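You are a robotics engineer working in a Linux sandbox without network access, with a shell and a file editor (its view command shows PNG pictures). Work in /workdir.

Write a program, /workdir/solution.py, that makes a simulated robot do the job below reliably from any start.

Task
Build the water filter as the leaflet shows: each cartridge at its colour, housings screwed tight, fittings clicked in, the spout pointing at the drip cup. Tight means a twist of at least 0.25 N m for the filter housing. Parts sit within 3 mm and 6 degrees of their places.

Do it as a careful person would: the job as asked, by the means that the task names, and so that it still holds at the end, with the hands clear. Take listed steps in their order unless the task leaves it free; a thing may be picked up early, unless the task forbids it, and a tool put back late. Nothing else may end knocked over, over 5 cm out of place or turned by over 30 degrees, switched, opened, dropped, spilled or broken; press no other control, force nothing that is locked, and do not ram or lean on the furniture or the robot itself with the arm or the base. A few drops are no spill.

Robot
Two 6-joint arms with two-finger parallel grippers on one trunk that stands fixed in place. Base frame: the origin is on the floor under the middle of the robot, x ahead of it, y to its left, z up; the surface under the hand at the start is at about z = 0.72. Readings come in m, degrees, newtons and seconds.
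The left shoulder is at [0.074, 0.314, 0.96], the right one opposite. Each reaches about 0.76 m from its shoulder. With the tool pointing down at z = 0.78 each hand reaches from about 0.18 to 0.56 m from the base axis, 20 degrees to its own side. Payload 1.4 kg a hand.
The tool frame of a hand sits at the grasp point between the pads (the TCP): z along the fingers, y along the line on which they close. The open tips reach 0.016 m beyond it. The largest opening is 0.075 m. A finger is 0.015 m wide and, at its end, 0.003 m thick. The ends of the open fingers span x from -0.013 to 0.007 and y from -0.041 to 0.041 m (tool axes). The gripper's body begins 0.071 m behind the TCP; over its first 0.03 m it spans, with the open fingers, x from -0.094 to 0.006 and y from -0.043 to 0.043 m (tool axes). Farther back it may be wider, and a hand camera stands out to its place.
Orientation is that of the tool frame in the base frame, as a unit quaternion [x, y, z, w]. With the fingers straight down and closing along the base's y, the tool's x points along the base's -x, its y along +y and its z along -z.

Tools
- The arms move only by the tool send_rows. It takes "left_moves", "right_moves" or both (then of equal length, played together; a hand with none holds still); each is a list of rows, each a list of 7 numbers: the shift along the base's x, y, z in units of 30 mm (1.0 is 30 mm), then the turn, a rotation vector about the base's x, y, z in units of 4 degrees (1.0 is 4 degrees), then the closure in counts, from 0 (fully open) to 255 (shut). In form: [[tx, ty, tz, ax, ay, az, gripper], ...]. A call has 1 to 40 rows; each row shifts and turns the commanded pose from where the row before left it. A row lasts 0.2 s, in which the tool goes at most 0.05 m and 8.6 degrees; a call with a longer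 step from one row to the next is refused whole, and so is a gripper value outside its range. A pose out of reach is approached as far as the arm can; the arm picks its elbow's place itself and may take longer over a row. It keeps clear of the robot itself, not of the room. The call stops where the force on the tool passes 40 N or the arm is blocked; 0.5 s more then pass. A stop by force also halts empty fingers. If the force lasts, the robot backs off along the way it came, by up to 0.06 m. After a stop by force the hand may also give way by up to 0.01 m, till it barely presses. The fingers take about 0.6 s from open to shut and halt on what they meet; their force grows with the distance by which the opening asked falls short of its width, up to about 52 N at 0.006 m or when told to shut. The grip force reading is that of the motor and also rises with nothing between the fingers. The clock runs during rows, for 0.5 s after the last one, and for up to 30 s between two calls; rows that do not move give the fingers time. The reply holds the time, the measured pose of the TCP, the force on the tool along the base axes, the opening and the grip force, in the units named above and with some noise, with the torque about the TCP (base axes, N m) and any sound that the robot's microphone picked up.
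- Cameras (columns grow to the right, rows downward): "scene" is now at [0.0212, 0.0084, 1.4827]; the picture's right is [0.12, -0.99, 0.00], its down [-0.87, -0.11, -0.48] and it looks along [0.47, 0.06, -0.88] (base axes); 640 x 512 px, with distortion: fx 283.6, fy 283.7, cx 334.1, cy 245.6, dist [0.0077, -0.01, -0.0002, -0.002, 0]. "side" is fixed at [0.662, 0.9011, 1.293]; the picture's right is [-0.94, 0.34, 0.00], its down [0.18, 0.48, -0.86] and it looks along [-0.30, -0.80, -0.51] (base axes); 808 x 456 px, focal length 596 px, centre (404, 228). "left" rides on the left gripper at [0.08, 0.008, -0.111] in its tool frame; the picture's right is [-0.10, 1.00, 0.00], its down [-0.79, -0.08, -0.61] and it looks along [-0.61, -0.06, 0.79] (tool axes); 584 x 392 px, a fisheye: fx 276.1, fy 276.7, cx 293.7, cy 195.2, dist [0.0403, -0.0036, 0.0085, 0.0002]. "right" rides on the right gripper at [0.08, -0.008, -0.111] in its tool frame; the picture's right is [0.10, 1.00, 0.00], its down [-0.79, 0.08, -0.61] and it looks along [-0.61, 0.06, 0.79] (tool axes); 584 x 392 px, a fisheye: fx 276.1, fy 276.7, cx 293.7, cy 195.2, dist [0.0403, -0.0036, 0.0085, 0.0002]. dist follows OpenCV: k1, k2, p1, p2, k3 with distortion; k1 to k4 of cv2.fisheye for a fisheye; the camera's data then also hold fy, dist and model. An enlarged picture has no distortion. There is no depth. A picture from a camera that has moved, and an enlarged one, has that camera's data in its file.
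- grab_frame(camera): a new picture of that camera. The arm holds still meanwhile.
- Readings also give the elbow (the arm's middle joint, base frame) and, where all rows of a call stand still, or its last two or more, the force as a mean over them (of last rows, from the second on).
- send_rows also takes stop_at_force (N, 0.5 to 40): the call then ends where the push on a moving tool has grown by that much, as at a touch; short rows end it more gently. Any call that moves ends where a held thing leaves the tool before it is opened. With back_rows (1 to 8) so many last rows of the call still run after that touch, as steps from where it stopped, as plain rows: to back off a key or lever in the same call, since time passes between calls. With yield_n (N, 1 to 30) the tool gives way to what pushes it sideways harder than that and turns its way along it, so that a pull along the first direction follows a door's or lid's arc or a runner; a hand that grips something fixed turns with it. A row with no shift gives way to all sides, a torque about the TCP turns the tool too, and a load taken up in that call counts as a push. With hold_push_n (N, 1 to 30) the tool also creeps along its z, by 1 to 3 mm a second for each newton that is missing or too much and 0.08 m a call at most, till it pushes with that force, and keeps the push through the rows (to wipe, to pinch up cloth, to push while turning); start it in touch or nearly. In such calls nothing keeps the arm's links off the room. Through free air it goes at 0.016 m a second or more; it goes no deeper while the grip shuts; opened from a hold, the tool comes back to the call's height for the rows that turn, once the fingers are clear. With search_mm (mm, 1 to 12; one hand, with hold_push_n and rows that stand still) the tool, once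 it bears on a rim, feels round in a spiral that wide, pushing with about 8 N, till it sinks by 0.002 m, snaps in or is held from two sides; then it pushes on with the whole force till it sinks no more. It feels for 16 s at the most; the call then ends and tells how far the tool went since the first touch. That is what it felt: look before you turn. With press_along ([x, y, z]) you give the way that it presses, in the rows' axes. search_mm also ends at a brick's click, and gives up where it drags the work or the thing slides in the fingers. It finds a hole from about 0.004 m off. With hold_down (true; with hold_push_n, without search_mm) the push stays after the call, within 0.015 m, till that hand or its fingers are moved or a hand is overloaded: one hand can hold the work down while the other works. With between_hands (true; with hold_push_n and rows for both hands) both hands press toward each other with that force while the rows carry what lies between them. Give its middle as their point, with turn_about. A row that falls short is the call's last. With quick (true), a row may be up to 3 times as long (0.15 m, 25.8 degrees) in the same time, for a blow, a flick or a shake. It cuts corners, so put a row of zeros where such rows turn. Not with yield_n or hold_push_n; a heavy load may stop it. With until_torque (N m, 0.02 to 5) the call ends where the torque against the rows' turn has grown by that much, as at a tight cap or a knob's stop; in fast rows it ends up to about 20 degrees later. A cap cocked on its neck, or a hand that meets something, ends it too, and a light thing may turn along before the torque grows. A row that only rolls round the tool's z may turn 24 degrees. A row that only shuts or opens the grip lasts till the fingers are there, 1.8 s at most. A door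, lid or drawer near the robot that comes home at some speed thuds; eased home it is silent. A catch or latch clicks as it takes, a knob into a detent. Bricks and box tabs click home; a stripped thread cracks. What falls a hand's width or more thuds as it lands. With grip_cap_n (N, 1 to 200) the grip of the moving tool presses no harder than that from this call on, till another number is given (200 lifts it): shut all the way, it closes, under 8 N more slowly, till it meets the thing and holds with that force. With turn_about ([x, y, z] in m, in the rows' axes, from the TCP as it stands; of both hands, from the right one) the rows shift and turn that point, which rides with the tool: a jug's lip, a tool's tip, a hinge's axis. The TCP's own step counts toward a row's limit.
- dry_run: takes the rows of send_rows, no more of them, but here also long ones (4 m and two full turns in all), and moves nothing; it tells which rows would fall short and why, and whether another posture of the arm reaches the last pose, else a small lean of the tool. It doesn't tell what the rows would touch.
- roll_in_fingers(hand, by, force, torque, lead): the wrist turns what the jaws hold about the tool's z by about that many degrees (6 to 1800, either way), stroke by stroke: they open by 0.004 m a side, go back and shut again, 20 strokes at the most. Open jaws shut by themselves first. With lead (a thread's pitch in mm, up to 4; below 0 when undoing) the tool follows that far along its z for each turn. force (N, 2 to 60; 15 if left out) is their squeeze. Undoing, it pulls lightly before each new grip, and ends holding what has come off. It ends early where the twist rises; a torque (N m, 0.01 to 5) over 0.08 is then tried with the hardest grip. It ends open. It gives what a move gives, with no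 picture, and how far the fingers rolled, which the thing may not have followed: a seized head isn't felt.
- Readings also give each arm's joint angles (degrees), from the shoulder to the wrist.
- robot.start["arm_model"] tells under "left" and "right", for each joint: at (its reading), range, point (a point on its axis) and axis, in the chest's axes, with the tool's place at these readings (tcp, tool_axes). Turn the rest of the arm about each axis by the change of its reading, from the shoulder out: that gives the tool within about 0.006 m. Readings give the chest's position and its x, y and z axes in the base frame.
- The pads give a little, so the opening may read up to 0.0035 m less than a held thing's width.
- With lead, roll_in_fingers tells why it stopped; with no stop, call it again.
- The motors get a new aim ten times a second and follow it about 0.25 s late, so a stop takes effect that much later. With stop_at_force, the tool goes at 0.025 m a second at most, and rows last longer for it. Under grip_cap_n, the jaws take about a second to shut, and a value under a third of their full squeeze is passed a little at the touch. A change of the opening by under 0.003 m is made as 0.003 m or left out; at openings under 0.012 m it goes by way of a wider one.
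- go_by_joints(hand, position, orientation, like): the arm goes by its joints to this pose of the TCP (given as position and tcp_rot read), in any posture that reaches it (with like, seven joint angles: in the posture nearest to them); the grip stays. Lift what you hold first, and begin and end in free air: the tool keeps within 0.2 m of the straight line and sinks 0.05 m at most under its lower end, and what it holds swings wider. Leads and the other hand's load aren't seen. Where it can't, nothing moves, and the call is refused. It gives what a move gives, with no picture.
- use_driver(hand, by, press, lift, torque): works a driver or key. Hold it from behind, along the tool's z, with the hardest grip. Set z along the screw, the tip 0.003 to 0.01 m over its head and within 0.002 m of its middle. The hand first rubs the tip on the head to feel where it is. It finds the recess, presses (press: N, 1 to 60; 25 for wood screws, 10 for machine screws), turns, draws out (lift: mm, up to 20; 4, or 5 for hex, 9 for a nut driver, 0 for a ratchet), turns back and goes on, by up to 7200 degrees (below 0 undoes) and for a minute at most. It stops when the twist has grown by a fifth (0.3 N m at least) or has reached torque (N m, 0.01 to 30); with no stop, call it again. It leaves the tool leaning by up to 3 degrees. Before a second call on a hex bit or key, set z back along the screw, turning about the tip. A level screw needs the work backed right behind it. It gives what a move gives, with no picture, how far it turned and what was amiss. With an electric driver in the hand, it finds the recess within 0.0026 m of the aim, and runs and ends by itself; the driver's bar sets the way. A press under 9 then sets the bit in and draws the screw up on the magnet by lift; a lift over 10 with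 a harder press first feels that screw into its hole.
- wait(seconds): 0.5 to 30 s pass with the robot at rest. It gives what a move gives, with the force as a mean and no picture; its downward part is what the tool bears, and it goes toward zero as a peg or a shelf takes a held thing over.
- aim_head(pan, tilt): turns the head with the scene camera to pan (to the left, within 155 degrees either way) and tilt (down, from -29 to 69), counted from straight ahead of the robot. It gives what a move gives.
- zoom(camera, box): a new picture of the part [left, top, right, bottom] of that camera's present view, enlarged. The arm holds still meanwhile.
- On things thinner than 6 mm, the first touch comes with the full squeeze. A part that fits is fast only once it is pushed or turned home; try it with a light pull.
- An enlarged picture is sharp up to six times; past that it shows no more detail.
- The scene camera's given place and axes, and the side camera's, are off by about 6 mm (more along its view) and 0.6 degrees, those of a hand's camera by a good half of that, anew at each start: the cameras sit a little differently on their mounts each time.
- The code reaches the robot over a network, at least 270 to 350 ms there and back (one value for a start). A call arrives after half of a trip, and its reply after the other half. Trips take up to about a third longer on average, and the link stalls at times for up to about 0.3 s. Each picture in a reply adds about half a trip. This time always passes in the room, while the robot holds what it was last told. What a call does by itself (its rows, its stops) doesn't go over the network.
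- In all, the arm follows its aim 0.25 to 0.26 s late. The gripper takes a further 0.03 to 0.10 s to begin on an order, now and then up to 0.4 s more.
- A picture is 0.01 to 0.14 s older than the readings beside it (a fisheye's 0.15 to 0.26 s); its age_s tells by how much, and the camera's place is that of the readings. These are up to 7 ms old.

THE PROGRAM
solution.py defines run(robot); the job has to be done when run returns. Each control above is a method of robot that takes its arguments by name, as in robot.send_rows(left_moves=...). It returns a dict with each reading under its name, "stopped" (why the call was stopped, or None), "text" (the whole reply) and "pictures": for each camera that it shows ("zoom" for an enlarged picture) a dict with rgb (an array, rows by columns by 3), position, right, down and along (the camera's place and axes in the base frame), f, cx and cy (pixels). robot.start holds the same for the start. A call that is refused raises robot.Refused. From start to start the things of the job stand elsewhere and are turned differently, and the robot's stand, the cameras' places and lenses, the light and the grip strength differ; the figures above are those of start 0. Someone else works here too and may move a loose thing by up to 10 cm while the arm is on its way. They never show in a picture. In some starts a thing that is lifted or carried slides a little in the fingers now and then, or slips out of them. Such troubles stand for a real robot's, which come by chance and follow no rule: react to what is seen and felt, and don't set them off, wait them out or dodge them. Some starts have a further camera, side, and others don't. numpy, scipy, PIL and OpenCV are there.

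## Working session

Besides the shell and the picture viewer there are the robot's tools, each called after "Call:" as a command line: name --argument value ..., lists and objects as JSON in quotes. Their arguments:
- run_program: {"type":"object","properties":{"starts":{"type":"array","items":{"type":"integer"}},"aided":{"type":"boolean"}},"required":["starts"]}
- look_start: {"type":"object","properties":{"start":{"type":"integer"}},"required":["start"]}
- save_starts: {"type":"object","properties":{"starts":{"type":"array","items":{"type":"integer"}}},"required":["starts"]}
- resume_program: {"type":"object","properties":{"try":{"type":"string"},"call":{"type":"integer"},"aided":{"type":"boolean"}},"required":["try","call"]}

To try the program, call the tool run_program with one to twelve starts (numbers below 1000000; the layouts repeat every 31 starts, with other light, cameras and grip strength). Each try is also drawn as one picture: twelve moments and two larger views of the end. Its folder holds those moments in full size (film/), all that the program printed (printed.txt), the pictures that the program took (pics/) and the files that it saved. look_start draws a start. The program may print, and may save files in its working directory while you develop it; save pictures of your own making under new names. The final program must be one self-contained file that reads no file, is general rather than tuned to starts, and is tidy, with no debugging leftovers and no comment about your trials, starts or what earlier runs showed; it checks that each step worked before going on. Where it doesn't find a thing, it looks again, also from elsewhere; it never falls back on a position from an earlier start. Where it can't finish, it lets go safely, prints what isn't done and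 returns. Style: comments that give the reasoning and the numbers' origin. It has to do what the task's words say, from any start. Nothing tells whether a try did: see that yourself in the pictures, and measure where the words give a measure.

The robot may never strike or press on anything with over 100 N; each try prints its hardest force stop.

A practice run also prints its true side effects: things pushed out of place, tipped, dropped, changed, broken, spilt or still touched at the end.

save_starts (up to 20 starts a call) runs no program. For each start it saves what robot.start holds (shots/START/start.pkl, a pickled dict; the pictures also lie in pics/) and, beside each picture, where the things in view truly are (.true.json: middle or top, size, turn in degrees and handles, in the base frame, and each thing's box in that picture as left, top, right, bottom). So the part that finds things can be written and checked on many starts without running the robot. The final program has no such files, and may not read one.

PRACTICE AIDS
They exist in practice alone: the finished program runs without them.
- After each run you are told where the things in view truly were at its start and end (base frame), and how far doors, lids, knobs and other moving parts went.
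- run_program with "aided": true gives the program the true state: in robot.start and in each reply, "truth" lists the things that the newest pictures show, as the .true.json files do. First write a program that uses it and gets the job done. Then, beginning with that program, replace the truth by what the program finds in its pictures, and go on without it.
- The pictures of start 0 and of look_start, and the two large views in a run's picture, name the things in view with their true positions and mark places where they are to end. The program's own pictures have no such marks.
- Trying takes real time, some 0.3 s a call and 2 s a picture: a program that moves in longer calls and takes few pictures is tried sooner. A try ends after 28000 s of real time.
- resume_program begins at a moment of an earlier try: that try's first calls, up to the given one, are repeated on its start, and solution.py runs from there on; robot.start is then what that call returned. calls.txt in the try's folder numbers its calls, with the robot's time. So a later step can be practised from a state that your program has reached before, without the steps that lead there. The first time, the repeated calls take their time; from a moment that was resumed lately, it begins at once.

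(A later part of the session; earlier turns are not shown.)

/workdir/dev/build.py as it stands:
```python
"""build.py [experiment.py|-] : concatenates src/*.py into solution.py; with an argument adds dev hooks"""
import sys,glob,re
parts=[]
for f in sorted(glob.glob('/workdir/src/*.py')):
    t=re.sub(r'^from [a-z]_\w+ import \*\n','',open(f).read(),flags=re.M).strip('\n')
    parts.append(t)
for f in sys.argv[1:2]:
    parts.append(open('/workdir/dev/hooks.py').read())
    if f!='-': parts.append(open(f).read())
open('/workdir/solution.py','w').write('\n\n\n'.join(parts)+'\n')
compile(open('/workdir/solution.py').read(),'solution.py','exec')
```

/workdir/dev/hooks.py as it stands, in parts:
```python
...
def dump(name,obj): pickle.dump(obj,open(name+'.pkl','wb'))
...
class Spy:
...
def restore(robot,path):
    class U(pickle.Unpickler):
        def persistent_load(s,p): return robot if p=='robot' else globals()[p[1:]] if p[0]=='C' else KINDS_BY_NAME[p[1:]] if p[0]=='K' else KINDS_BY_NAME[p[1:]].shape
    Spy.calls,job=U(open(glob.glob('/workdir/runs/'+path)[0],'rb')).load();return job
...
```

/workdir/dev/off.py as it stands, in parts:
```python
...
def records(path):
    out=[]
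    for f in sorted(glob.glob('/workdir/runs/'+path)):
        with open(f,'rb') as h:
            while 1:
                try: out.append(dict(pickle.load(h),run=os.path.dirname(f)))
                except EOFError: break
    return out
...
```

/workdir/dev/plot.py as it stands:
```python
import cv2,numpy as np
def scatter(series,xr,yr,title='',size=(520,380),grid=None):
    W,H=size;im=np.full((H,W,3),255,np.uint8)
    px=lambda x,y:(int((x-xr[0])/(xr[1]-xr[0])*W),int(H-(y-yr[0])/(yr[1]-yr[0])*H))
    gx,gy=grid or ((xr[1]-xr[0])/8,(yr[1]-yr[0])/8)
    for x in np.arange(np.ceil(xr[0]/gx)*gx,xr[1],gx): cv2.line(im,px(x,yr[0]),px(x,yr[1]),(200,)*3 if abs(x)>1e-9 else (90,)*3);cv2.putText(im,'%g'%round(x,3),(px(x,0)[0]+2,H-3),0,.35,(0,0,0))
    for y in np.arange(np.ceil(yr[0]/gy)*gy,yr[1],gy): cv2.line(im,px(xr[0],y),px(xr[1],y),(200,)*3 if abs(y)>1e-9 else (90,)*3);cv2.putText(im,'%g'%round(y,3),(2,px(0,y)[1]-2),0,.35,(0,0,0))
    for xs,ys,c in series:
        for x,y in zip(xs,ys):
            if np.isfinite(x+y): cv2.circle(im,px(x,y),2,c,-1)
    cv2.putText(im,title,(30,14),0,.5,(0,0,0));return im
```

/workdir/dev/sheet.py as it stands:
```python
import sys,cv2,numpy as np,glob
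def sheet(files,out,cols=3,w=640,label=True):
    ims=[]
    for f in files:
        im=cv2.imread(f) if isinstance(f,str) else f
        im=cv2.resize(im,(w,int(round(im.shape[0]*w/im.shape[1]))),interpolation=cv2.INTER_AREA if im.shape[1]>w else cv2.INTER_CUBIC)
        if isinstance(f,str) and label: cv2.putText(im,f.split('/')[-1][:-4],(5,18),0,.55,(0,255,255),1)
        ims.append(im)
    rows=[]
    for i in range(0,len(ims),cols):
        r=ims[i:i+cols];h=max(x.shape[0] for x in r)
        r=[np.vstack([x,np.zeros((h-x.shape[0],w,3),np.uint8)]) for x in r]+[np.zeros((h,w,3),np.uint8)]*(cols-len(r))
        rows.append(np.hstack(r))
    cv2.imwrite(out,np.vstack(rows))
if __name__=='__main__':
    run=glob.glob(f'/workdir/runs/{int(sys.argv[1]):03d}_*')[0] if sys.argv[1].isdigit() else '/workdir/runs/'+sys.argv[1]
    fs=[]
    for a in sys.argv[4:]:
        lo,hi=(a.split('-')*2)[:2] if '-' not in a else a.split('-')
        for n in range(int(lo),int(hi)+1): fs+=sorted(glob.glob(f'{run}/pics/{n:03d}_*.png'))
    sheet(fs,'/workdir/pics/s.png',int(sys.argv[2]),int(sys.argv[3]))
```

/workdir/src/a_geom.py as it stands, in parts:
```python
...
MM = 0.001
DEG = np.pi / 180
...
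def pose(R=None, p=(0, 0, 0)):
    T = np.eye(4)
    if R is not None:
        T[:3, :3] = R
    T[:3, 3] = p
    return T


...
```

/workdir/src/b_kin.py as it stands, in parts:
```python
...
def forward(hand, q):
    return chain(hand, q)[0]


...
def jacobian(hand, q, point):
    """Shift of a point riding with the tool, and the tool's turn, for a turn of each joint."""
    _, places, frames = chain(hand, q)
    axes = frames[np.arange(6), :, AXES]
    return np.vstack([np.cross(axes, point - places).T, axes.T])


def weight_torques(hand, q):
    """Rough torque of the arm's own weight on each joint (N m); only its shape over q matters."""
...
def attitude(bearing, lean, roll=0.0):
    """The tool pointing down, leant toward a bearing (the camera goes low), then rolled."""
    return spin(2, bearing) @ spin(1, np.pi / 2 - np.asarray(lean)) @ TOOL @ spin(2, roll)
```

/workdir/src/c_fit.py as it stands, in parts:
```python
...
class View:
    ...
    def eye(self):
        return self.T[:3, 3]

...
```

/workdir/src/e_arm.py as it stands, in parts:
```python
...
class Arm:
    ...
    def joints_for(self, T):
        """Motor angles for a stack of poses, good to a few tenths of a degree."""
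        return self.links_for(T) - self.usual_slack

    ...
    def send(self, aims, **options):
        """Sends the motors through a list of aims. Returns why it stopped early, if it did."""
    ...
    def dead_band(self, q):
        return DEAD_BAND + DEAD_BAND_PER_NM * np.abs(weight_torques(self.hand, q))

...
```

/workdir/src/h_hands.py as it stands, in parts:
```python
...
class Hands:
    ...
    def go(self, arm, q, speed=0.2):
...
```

Call:
resume_program --try "016_start0" --call 116

```text
start 0: the program crashed; ended at 341 s after 154 calls; force stops 0; side effects: none; picture: runs/018_start0/film.png
truly, at the start (base frame, m): water filter base middle [0.483, 0.079, 0.75], turned -94.0 degrees; seal ring middle [0.312, 0.158, 0.734], turned -81.0 degrees; sediment cartridge middle [0.304, 0.233, 0.777], turned 176.0 degrees; spacer disc middle [0.322, -0.364, 0.725], turned -51.0 degrees; seal ring middle [0.326, 0.071, 0.734], turned -81.0 degrees; carbon cartridge middle [0.484, 0.269, 0.777], turned -87.0 degrees; spacer disc middle [0.408, -0.328, 0.725], turned 30.0 degrees; seal ring middle [0.339, -0.015, 0.734], turned -81.0 degrees; ceramic cartridge middle [0.578, 0.317, 0.777], turned 89.0 degrees; spacer disc middle [0.502, -0.12, 0.725], turned 43.0 degrees; drip cup middle [0.264, -0.138, 0.73], turned -113.0 degrees; drip grid middle [0.282, 0.417, 0.733], turned 81.0 degrees; filter housing middle [0.355, 0.361, 0.785], turned -84.0 degrees; filter housing middle [0.463, 0.343, 0.785], turned -71.0 degrees; filter housing middle [0.663, 0.407, 0.748], turned -4.0 degrees; inlet nipple middle [0.606, -0.161, 0.73], turned 82.0 degrees
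truly, at the end (base frame, m): water filter base middle [0.483, 0.079, 0.75], turned -94.0 degrees; seal ring middle [0.52, 0.164, 0.758], turned 169.0 degrees; sediment cartridge middle [0.304, 0.233, 0.777], turned 176.0 degrees; spacer disc middle [0.322, -0.364, 0.725], turned -51.0 degrees; seal ring middle [0.513, 0.075, 0.758], turned -27.0 degrees; carbon cartridge middle [0.484, 0.269, 0.777], turned -87.0 degrees; spacer disc middle [0.408, -0.328, 0.725], turned 30.0 degrees; seal ring middle [0.506, -0.011, 0.758], turned -161.0 degrees; ceramic cartridge middle [0.578, 0.317, 0.777], turned 89.0 degrees; spacer disc middle [0.502, -0.12, 0.725], turned 43.0 degrees; drip cup middle [0.264, -0.138, 0.73], turned -113.0 degrees; drip grid middle [0.282, 0.417, 0.733], turned 81.0 degrees; filter housing middle [0.355, 0.361, 0.785], turned -84.0 degrees; filter housing middle [0.463, 0.343, 0.785], turned -71.0 degrees; filter housing middle [0.663, 0.407, 0.748], turned -4.0 degrees; inlet nipple middle [0.606, -0.161, 0.73], turned 82.0 degrees
Traceback (most recent call last):
  File "solution.py", line 1508, in run
    rec('dither',[a+band*A for A in (1.9,1.9,-1.7,-1.7,1.5,1.5,-1.3,-1.3,1.15,1.15,-1,-1,.85,.85,-.7,-.7,0)])
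    ~~~^^^^^^^^^^^^^^^^^^^^^^^^^^^^^^^^^^^^^^^^^^^^^^^^^^^^^^^^^^^^^^^^^^^^^^^^^^^^^^^^^^^^^^^^^^^^^^^^^^^^^^
  File "solution.py", line 1497, in rec
    def rec(tag,aims): arm.send(aims);D.setdefault(tag,[]).append((arm.aim,arm.q,np.array(arm.reply['left_joint angles']),arm.force,arm.torque,arm.reply['left_position']))
                       ~~~~~~~~^^^^^^
  File "solution.py", line 1414, in _s
    a0,q0=self.aim,self.q;r=_send(self,aims,**k);pickle.dump(dict(call=Spy.calls,hand=self.hand,aim0=a0,q0=q0,aims=np.array(aims),aim=self.aim,q=self.q,force=self.force,torque=self.torque,opening=self.opening,squeeze=self.squeeze,held=self.held and self.held.kind.name,who=sys._getframe(1).f_code.co_name,stop=r),open('moves.pkl','ab'));return r
                            ~~~~~^^^^^^^^^^^^^^^
  File "solution.py", line 950, in send
    reply = self.robot.send_rows(**{self.hand + "_moves": rows}, **options)
  File "solution.py", line 1396, in g
    r=f(**k);Spy.calls+=1;Spy.t=r.get('time_s',Spy.t)
Refused: row 3 steps farther than a row can; nothing moved
```

```bash
cd /workdir && python3 - <<'E'
import sys;sys.path[:0]=['/workdir/dev']
from off import *
from plot import scatter
D=pickle.load(open(glob.glob('runs/018*/D.pkl')[0],'rb'));D={k:[np.array(c) for c in zip(*v)] for k,v in D.items()}
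np.set_printoptions(precision=3)
print('still q sd',D['still'][1].std(0)/DEG,'raw',D['still'][2].std(0),'pos',D['still'][5].std(0)/MM, 'F',D['still'][3].std(0))
for k in ('dither','fast','oneside'): l=(D[k][0]-D[k][1])/DEG;print(k,l.mean(0),l.std(0))
ims=[]
for j in range(6):
    S=[]
    for k,c,o in (('stair',(200,0,0),0),('step0.3',(0,0,220),100),('step0.6',(0,150,0),128)):
        S.append((o+np.arange(len(D[k][0])),(D[k][0]-D[k][1])[:,j]/DEG,c))
    ims.append(scatter(S,(0,155),(-1.5,1.5),'j%d lead'%j,(780,260),grid=(16,.5)))
sheet(ims,'/workdir/pics/s.png',2,780)
A=np.vstack([D[k][0]-D[k][1] for k in D]);Q=np.vstack([D[k][1] for k in D]);W=np.vstack([np.c_[D[k][3],D[k][4]] for k in D])
tau=np.array([jacobian('left',q,forward('left',q)[:3,3]).T@w for q,w in zip(Q,W)])
for j in range(6): p=np.polyfit(A[:,j],tau[:,j],1);print(j,'kp',-p[0].round(1),'offset',p[1].round(2),'res',(tau[:,j]-np.polyval(p,A[:,j])).std().round(2))
print(Q[0]/DEG,weight_torques('left',Q[0]))
E
```

```text
Traceback (most recent call last):
  File "<stdin>", line 4, in <module>
IndexError: list index out of range
```

View /workdir/pics/s.png

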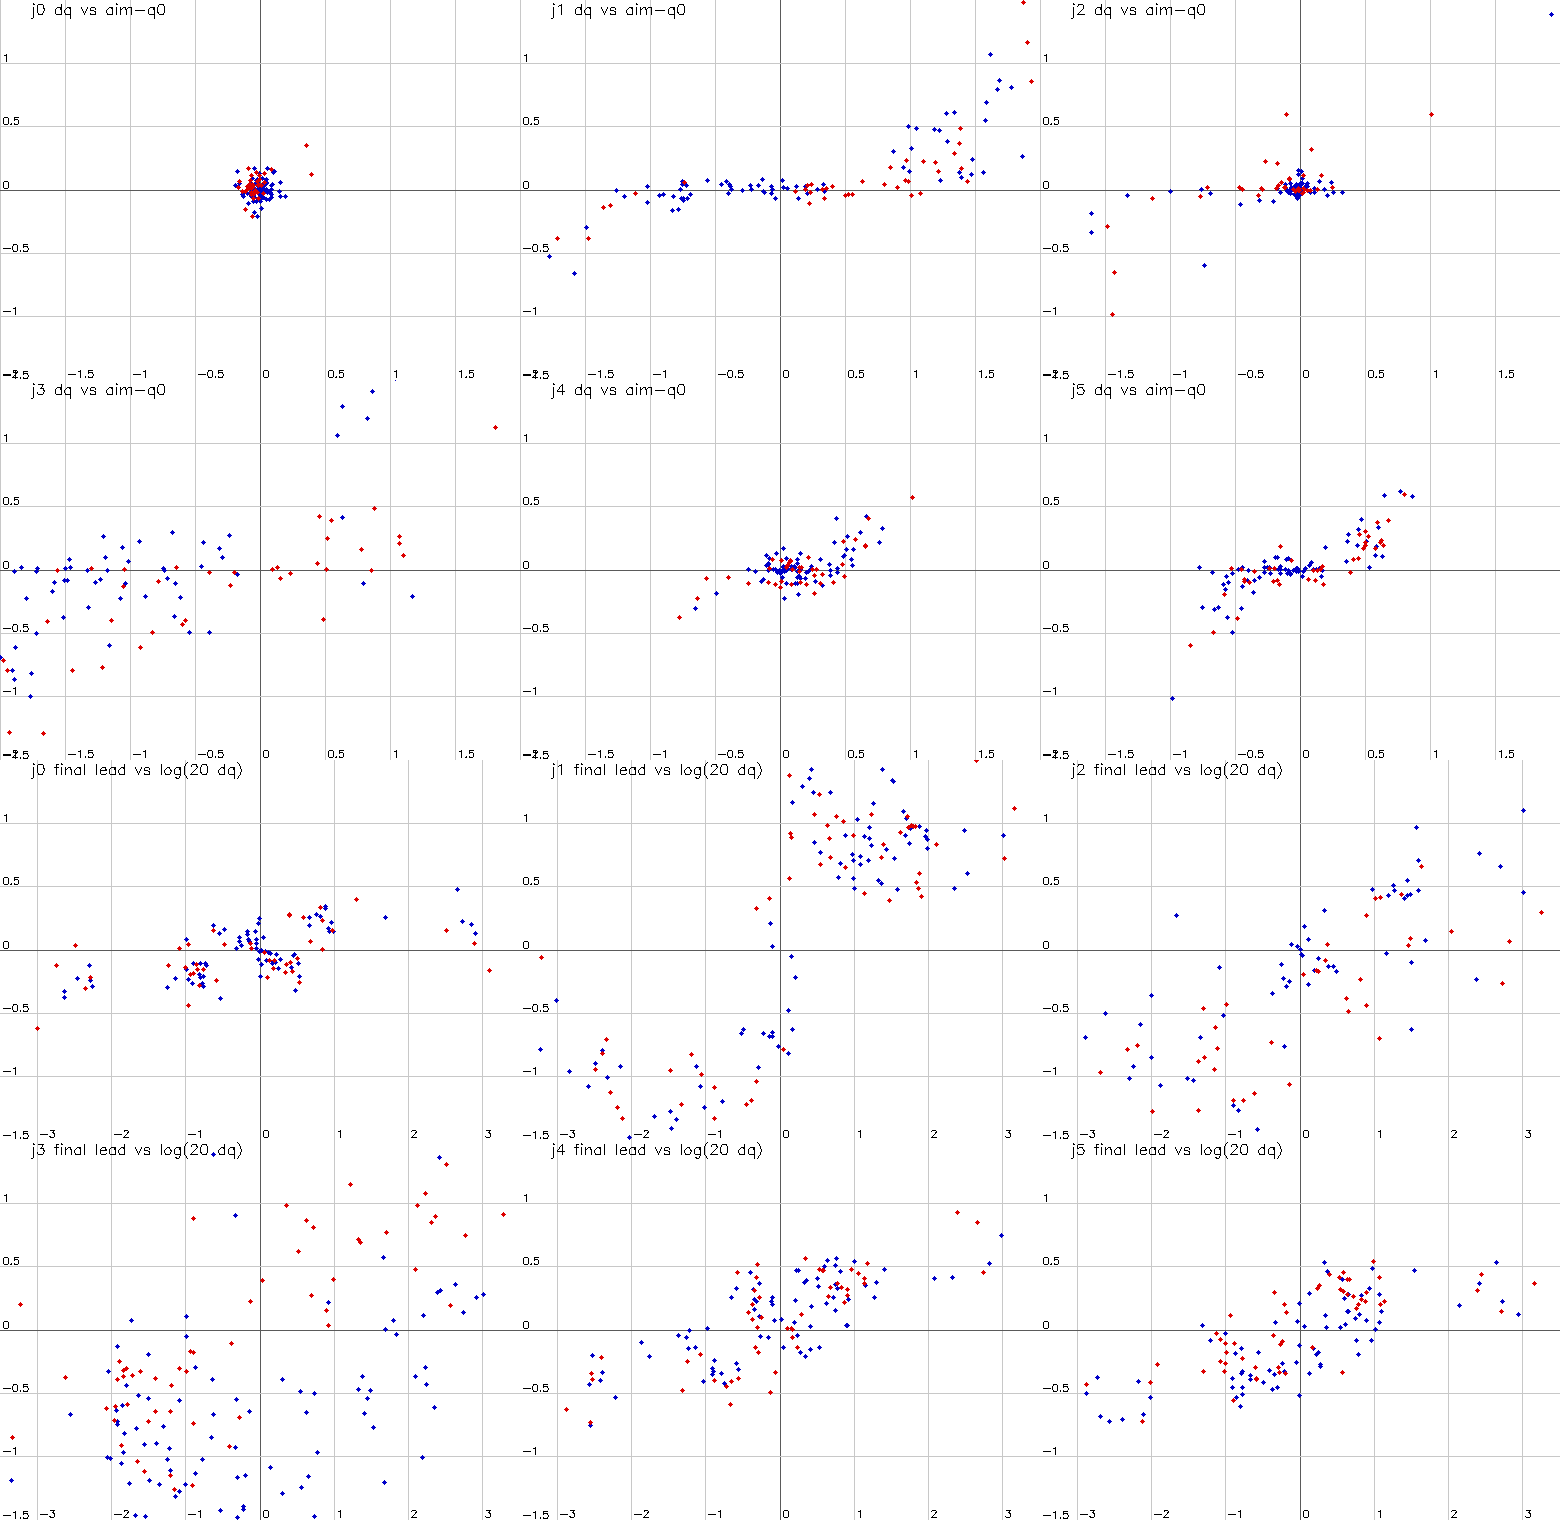

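```bash
cd /workdir && python3 - <<'E'
import sys;sys.path[:0]=['/workdir/dev']
from off import *
from plot import scatter
M=[m for m in records('018*/moves.pkl') if m['who']=='rec']
A=np.array([m['aim']-m['q'] for m in M]);Q=np.array([m['q'] for m in M]);W=np.array([np.r_[m['force'],m['torque']] for m in M])
np.set_printoptions(precision=3)
print('still',Q[:8].std(0)/DEG,W[:8].std(0))
ims=[scatter([(np.arange(a,b),A[a:b,j]/DEG,c) for a,b,c in ((0,8,(0,0,0)),(8,104,(200,0,0)),(104,128,(0,0,220)),(128,152,(0,150,0)))],(0,155),(-1.5,1.5),'j%d lead'%j,(700,230),grid=(16,.5)) for j in range(6)]
sheet(ims,'/workdir/pics/s.png',2,700)
tau=np.array([jacobian('left',q,forward('left',q)[:3,3]).T@w for q,w in zip(Q,W)])
for j in range(6): p=np.polyfit(A[:,j],tau[:,j],1);print(j,'kp',-p[0].round(1),'offset',p[1].round(2),'res',(tau[:,j]-np.polyval(p,A[:,j])).std().round(2))
print(Q[0]/DEG,weight_torques('left',Q[0]))
E
```

```text
still [0.017 0.028 0.021 0.011 0.008 0.003] [0.361 0.418 0.694 0.021 0.015 0.012]
0 kp 48.9 offset -0.1 res 0.29
1 kp 21.5 offset 0.2 res 0.53
2 kp 99.4 offset 0.45 res 0.79
3 kp -49.7 offset 0.41 res 0.44
4 kp 9.5 offset 0.01 res 0.1
5 kp 7.6 offset -0.01 res 0.05
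[-25.352  20.735  32.614 -21.106  -5.98    2.587] [0.    7.37  4.895 1.462 0.04  0.004]
```

View /workdir/pics/s.png

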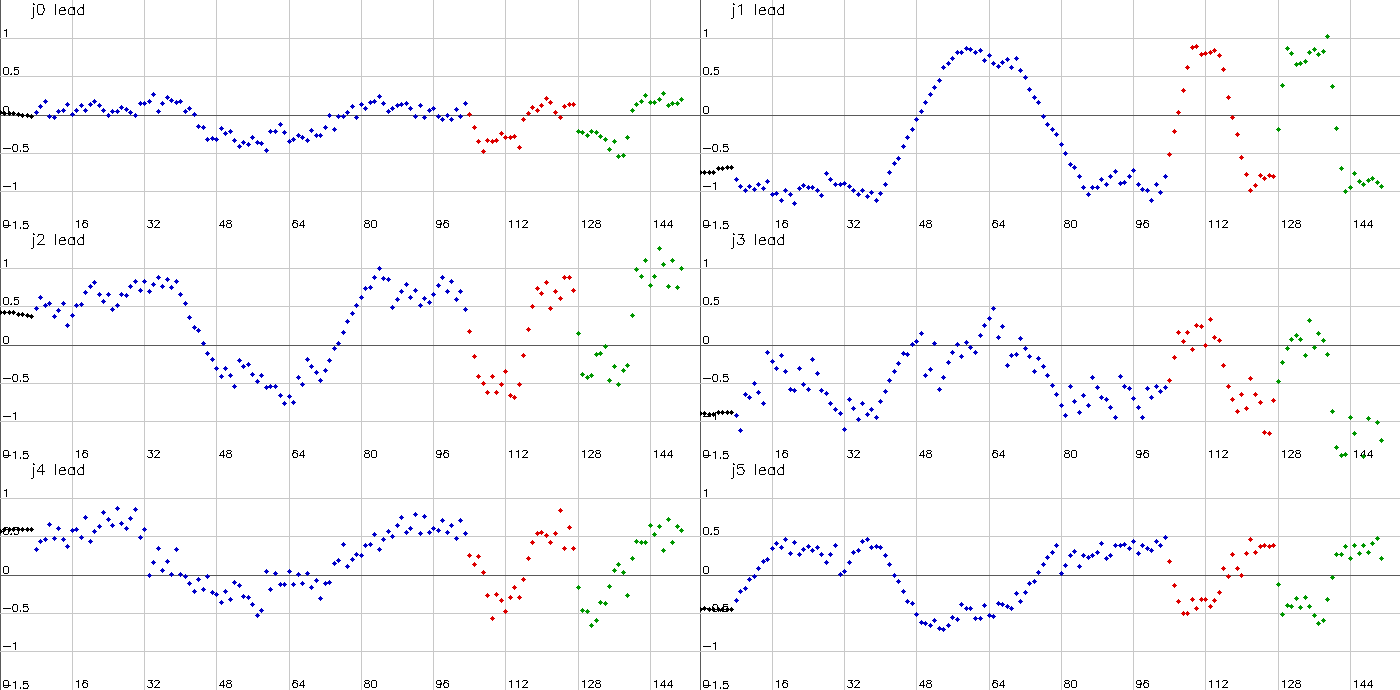

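```bash
cd /workdir && python3 - <<'E'
import sys;sys.path[:0]=['/workdir/dev']
from off import *
from plot import scatter
M=[m for m in records('018*/moves.pkl') if m['who']=='rec']
A=np.array([m['aim']-m['q'] for m in M]);Q=np.array([m['q'] for m in M]);W=np.array([np.r_[m['force'],m['torque']] for m in M])
np.set_printoptions(precision=2)
idx=np.r_[12:40,88:104];d=(A[idx]-A[idx].mean(0))/DEG
print(np.corrcoef(d.T));print(d.std(0))
J=jacobian('left',Q[20],forward('left',Q[20])[:3,3]);print('pos sd',(d*DEG@J[:3].T).std(0)/MM,'indep',np.sqrt(((J[:3]*d.std(0)*DEG)**2).sum(1))/MM)
dq=np.diff(Q,axis=0)/DEG
print(dq[10:40].T)
tau=np.array([jacobian('left',q,forward('left',q)[:3,3]).T@w for q,w in zip(Q,W)])
C=np.linalg.lstsq(np.c_[A,np.ones(len(A))],W,rcond=None);print('res',(W-np.c_[A,np.ones(len(A))]@C[0]).std(0),W.std(0));print((J.T@C[0][:6].T).round(0))
E
```

```text
[[ 1.   -0.12  0.13 -0.09 -0.64 -0.  ]
 [-0.12  1.   -0.23 -0.14  0.26 -0.13]
 [ 0.13 -0.23  1.   -0.76 -0.15  0.18]
 [-0.09 -0.14 -0.76  1.    0.22  0.14]
 [-0.64  0.26 -0.15  0.22  1.    0.11]
 [-0.   -0.13  0.18  0.14  0.11  1.  ]]
[0.08 0.1  0.15 0.24 0.21 0.12]
pos sd [0.43 0.59 0.73] indep [1.04 0.92 1.48]
[[ 0.31  0.14  0.04  0.1   0.04  0.26  0.06  0.06  0.18  0.05  0.07  0.17  0.18  0.19  0.07  0.12  0.07  0.15  0.16  0.16 -0.04  0.12  0.09  0.03  0.34  0.02  0.03  0.16  0.15 -0.13]
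 [-0.17 -0.09 -0.18 -0.07 -0.21  0.05 -0.13 -0.02 -0.26 -0.07  0.   -0.31 -0.16 -0.1  -0.12 -0.08 -0.05 -0.41 -0.05 -0.05 -0.12 -0.12 -0.09 -0.06 -0.08 -0.17 -0.05 -0.16 -0.02  0.03]
 [ 0.1   0.28  0.04  0.04  0.4  -0.   -0.02  0.11 -0.04  0.05  0.07  0.27  0.22  0.03  0.31  0.06 -0.02  0.14  0.    0.05  0.23  0.    0.25  0.03  0.03  0.24  0.03  0.23  0.04  0.05]
 [-0.08 -0.3  -0.    0.03 -0.8   0.   -0.02 -0.29  0.09  0.12 -0.11 -0.4   0.08 -0.06 -0.51  0.07  0.09 -0.08  0.01 -0.04 -0.07  0.09 -0.51 -0.01  0.03 -0.33  0.02 -0.19 -0.01 -0.09]
 [-0.08  0.31 -0.02  0.27  0.21 -0.09  0.11  0.21 -0.14  0.43 -0.01  0.06 -0.06  0.21  0.19 -0.1   0.31  0.19 -0.01 -0.    0.49  0.02  0.72 -0.05 -0.06  0.41 -0.    0.29 -0.21  0.21]
 [-0.    0.09  0.02  0.02  0.09 -0.01  0.04  0.17  0.02  0.3  -0.02  0.27  0.05  0.08  0.17  0.09  0.21  0.22  0.01  0.01  0.49  0.08  0.   -0.01  0.09  0.01  0.09  0.23  0.11 -0.1 ]]
res [1.99 1.12 1.18 0.04 0.05 0.04] [4.35 2.49 1.65 0.05 0.07 0.04]
[[-18.   2.   9.   8. -19.  -5.]
 [-12. -40. -24.  -3.  -8.   5.]
 [-94.  23. -25.   1. -33.   6.]
 [-45.  11. -13.  -1. -16.   3.]
 [-10.  -1.   1.   1.  -7.  -1.]
 [ -0.  -1.   1.   2.  -2.  -7.]]
```

```bash
cd /workdir && cat > dev/x5.py <<'E'
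def run(robot):
    robot=Spy(robot);job=restore(robot,'016_start0/ck_rings.pkl');arm=job.arms['left']
    job.go(arm,arm.joints_for(pose(attitude(-30*DEG,55*DEG),[.5,.08,.87])));D={}
    def rec(tag,aims): arm.send(aims);D.setdefault(tag,[]).append((arm.aim,arm.q,np.array(arm.reply['left_joint angles']),arm.force,arm.torque,arm.reply['left_position']));dump('D',D)
    for j,step in ((4,.12),(0,.06),(3,.12),(1,.12),(2,.12)):
        rec('j%d'%j,[arm.q])
        for k in range(20): rec('j%d'%j,[arm.aim+np.eye(6)[j]*step*DEG])
    s=np.array([1,-1,1,-1,-1,1])*DEG
    rng=np.random.default_rng(0);c=arm.aim.copy();band=arm.dead_band(arm.q)*np.sign(s)
    for k in range(12):
        a=c+rng.uniform(-.7,.7,6)*DEG
        rec('dither',[a+band*A for A in (1.9,1.9,-1.7,-1.7,1.5,1.5,-1.3,-1.3,1.15,1.15,-1,-1,.85,.85,-.7,-.7,0)])
    for k in range(12):
        a=c+rng.uniform(-.7,.7,6)*DEG
        rec('fast',[a+band*A for A in (3,-2.8,2.6,-2.4,2.2,-2,1.8,-1.6,1.4,-1.2,1,-.5,0)])
    for k in range(12):
        a=c+rng.uniform(-.7,.7,6)*DEG
        rec('oneside',[a+s*A for A in (-3,-3,-3,-2,-1.2,-.6,-.2,0)])
E
python3 dev/build.py dev/x5.py
```

```text
(no output)
```

Call:
resume_program --try "016_start0" --call 116

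```text
start 0: the program ran to its end; ended at 413 s after 142 calls; force stops 0; side effects: none; picture: runs/019_start0/film.png
truly, at the start (base frame, m): water filter base middle [0.483, 0.079, 0.75], turned -94.0 degrees; seal ring middle [0.312, 0.158, 0.734], turned -81.0 degrees; sediment cartridge middle [0.304, 0.233, 0.777], turned 176.0 degrees; spacer disc middle [0.322, -0.364, 0.725], turned -51.0 degrees; seal ring middle [0.326, 0.071, 0.734], turned -81.0 degrees; carbon cartridge middle [0.484, 0.269, 0.777], turned -87.0 degrees; spacer disc middle [0.408, -0.328, 0.725], turned 30.0 degrees; seal ring middle [0.339, -0.015, 0.734], turned -81.0 degrees; ceramic cartridge middle [0.578, 0.317, 0.777], turned 89.0 degrees; spacer disc middle [0.502, -0.12, 0.725], turned 43.0 degrees; drip cup middle [0.264, -0.138, 0.73], turned -113.0 degrees; drip grid middle [0.282, 0.417, 0.733], turned 81.0 degrees; filter housing middle [0.355, 0.361, 0.785], turned -84.0 degrees; filter housing middle [0.463, 0.343, 0.785], turned -71.0 degrees; filter housing middle [0.663, 0.407, 0.748], turned -4.0 degrees; inlet nipple middle [0.606, -0.161, 0.73], turned 82.0 degrees
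truly, at the end (base frame, m): water filter base middle [0.483, 0.079, 0.75], turned -94.0 degrees; seal ring middle [0.52, 0.164, 0.758], turned 169.0 degrees; sediment cartridge middle [0.304, 0.233, 0.777], turned 176.0 degrees; spacer disc middle [0.322, -0.364, 0.725], turned -51.0 degrees; seal ring middle [0.513, 0.075, 0.758], turned -27.0 degrees; carbon cartridge middle [0.484, 0.269, 0.777], turned -87.0 degrees; spacer disc middle [0.408, -0.328, 0.725], turned 30.0 degrees; seal ring middle [0.506, -0.011, 0.758], turned -161.0 degrees; ceramic cartridge middle [0.578, 0.317, 0.777], turned 89.0 degrees; spacer disc middle [0.502, -0.12, 0.725], turned 43.0 degrees; drip cup middle [0.264, -0.138, 0.73], turned -113.0 degrees; drip grid middle [0.282, 0.417, 0.733], turned 81.0 degrees; filter housing middle [0.355, 0.361, 0.785], turned -84.0 degrees; filter housing middle [0.463, 0.343, 0.785], turned -71.0 degrees; filter housing middle [0.663, 0.407, 0.748], turned -4.0 degrees; inlet nipple middle [0.606, -0.161, 0.73], turned 82.0 degrees
```

```bash
cd /workdir && python3 - <<'E'
import sys;sys.path[:0]=['/workdir/dev']
from off import *
D=pickle.load(open(glob.glob('runs/019*/D.pkl')[0],'rb'));D={k:[np.array(c) for c in zip(*v)] for k,v in D.items()}
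for k in D:
    if k[0]=='j':
        d=((D[k][1]-D[k][1][0])/DEG*100).round().astype(int).T;print(k)
        for j in range(6):
            if np.abs(d[j]).max()>5: print('  ',j,*d[j][1:])
    else: l=(D[k][0]-D[k][1]);J=jacobian('left',D[k][1][0],forward('left',D[k][1][0])[:3,3]);print(k,l.mean(0)/DEG,l.std(0)/DEG,(l@J[:3].T).mean(0)/MM,(l@J[:3].T).std(0)/MM)
E
```

```text
j4
   0 2 2 -7 -8 3 5 2 2 3 1 2 7 -4 2 2 0 1 1 4 11
   1 -6 -1 0 -1 -2 -4 -5 -3 -3 -5 -4 -4 -1 -2 -2 -5 -4 -5 -2 -4
   2 -1 1 -1 -1 -1 -3 -1 -1 -2 -5 -6 -6 -13 -13 -13 -9 -9 -10 -16 -16
   3 7 -1 37 37 37 37 28 28 28 41 38 38 38 38 35 38 38 38 40 39
   4 1 1 41 41 32 32 50 50 50 82 80 77 129 122 122 152 152 152 188 179
   5 5 5 7 6 5 6 7 7 7 9 8 8 9 10 12 8 8 8 9 17
j0
   0 0 5 19 16 31 31 53 51 52 65 65 83 84 91 94 106 107 115 133 130
   2 0 -1 -5 -4 -2 -2 -5 -6 -6 -4 -4 -4 -3 -5 -5 -5 -6 -6 -5 -6
   4 0 -2 -10 -3 -15 -15 -23 -14 -14 -20 -20 -22 -22 -13 -24 -22 -22 -23 -33 -21
   5 0 1 0 0 8 8 11 6 7 8 8 8 8 8 10 11 11 8 8 10
j3
   0 2 -1 -1 2 2 -2 1 -2 -2 -3 -3 -5 -1 -1 -1 -2 -2 -4 -6 -6
   2 0 0 1 1 1 1 1 1 1 0 -4 -4 -5 -5 -2 -5 -6 -6 -6 -7
   3 0 -1 0 78 78 78 78 78 78 151 152 153 152 152 149 232 231 232 231 231
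j1
   0 4 5 20 1 1 15 11 10 5 10 6 14 13 16 16 15 14 15 7 14
   1 1 2 11 10 22 30 31 53 53 62 94 95 104 110 118 145 157 171 177 181
   2 -1 -1 -10 -11 -10 -8 -12 -9 -8 -8 -9 -10 -9 -7 -9 -11 -6 -8 -5 -4
   3 0 -1 50 50 40 10 30 18 18 12 12 12 10 10 10 10 7 7 8 8
   4 -7 -7 -17 -7 -7 -7 -8 -8 -6 -6 -5 -10 -10 -7 -7 -5 -6 -6 -5 -7
j2
   0 4 9 8 -1 -1 0 10 1 -5 5 -8 -6 5 5 4 -2 -6 1 -5 2
   1 5 0 0 5 6 3 3 3 1 0 3 2 4 3 6 4 3 8 7 5
   2 -1 2 9 8 13 52 51 51 83 124 125 126 127 127 128 129 149 168 185 199
   3 -1 -4 30 29 14 -4 36 36 7 -23 -23 -22 -2 -1 -2 -1 -2 -2 -4 8
   4 -2 -9 -10 -2 2 -2 -9 0 -2 -3 11 9 1 1 1 8 10 -1 8 1
dither [ 0.01 -0.21 -0.12 -0.08 -0.08 -0.07] [0.12 0.12 0.1  0.25 0.13 0.12] [ 1.18 -0.72  2.59] [0.94 0.73 1.41]
fast [ 0.05 -0.26 -0.12  0.09  0.01 -0.18] [0.07 0.11 0.14 0.12 0.12 0.11] [ 1.03 -0.15  2.42] [0.8  0.51 0.7 ]
oneside [ 0.35 -1.25  0.66 -0.48 -0.49  0.32] [0.11 0.11 0.28 0.33 0.14 0.17] [0.74 1.45 7.16] [0.83 0.57 0.54]
```

```bash
cd /workdir && ls && ls src dev runs && wc -l src/*.py dev/*.py
```

```text
dev
kin0.py
lay.py
pics
runs
shots
solution.py
src
start0
dev:
__pycache__
aid.py
build.py
errm.py
errm2.py
fitbase.py
fits.py
hooks.py
k.py
lay.py
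off.py
plot.py
shapes1.py
sheet.py
util.py
x1.py
x2.py
x3.py
x4.py
x5.py

runs:
002_start1
004_start0
005_start0
006_start0
006_start1
006_start13
007_start2
007_start3
008_start0
009_start0
009_start9
010_start0
011_start0
012_start0
012_start1
012_start11
012_start12
012_start13
012_start15
012_start16
012_start19
012_start2
012_start23
012_start3
012_start9
013_start0
014_start0
015_start0
016_start0
017_start0
018_start0
019_start0

src:
a_geom.py
b_kin.py
c_fit.py
d_shapes.py
e_arm.py
f_world.py
h_hands.py
    84 src/a_geom.py
    96 src/b_kin.py
   337 src/c_fit.py
   255 src/d_shapes.py
   283 src/e_arm.py
   151 src/f_world.py
   175 src/h_hands.py
    40 dev/aid.py
    11 dev/build.py
    17 dev/errm.py
    37 dev/errm2.py
    40 dev/fitbase.py
     5 dev/fits.py
   107 dev/hooks.py
   101 dev/k.py
    18 dev/lay.py
    25 dev/off.py
    11 dev/plot.py
    77 dev/shapes1.py
    21 dev/sheet.py
    76 dev/util.py
    43 dev/x1.py
    61 dev/x2.py
    10 dev/x3.py
     6 dev/x4.py
    18 dev/x5.py
  2105 total
```

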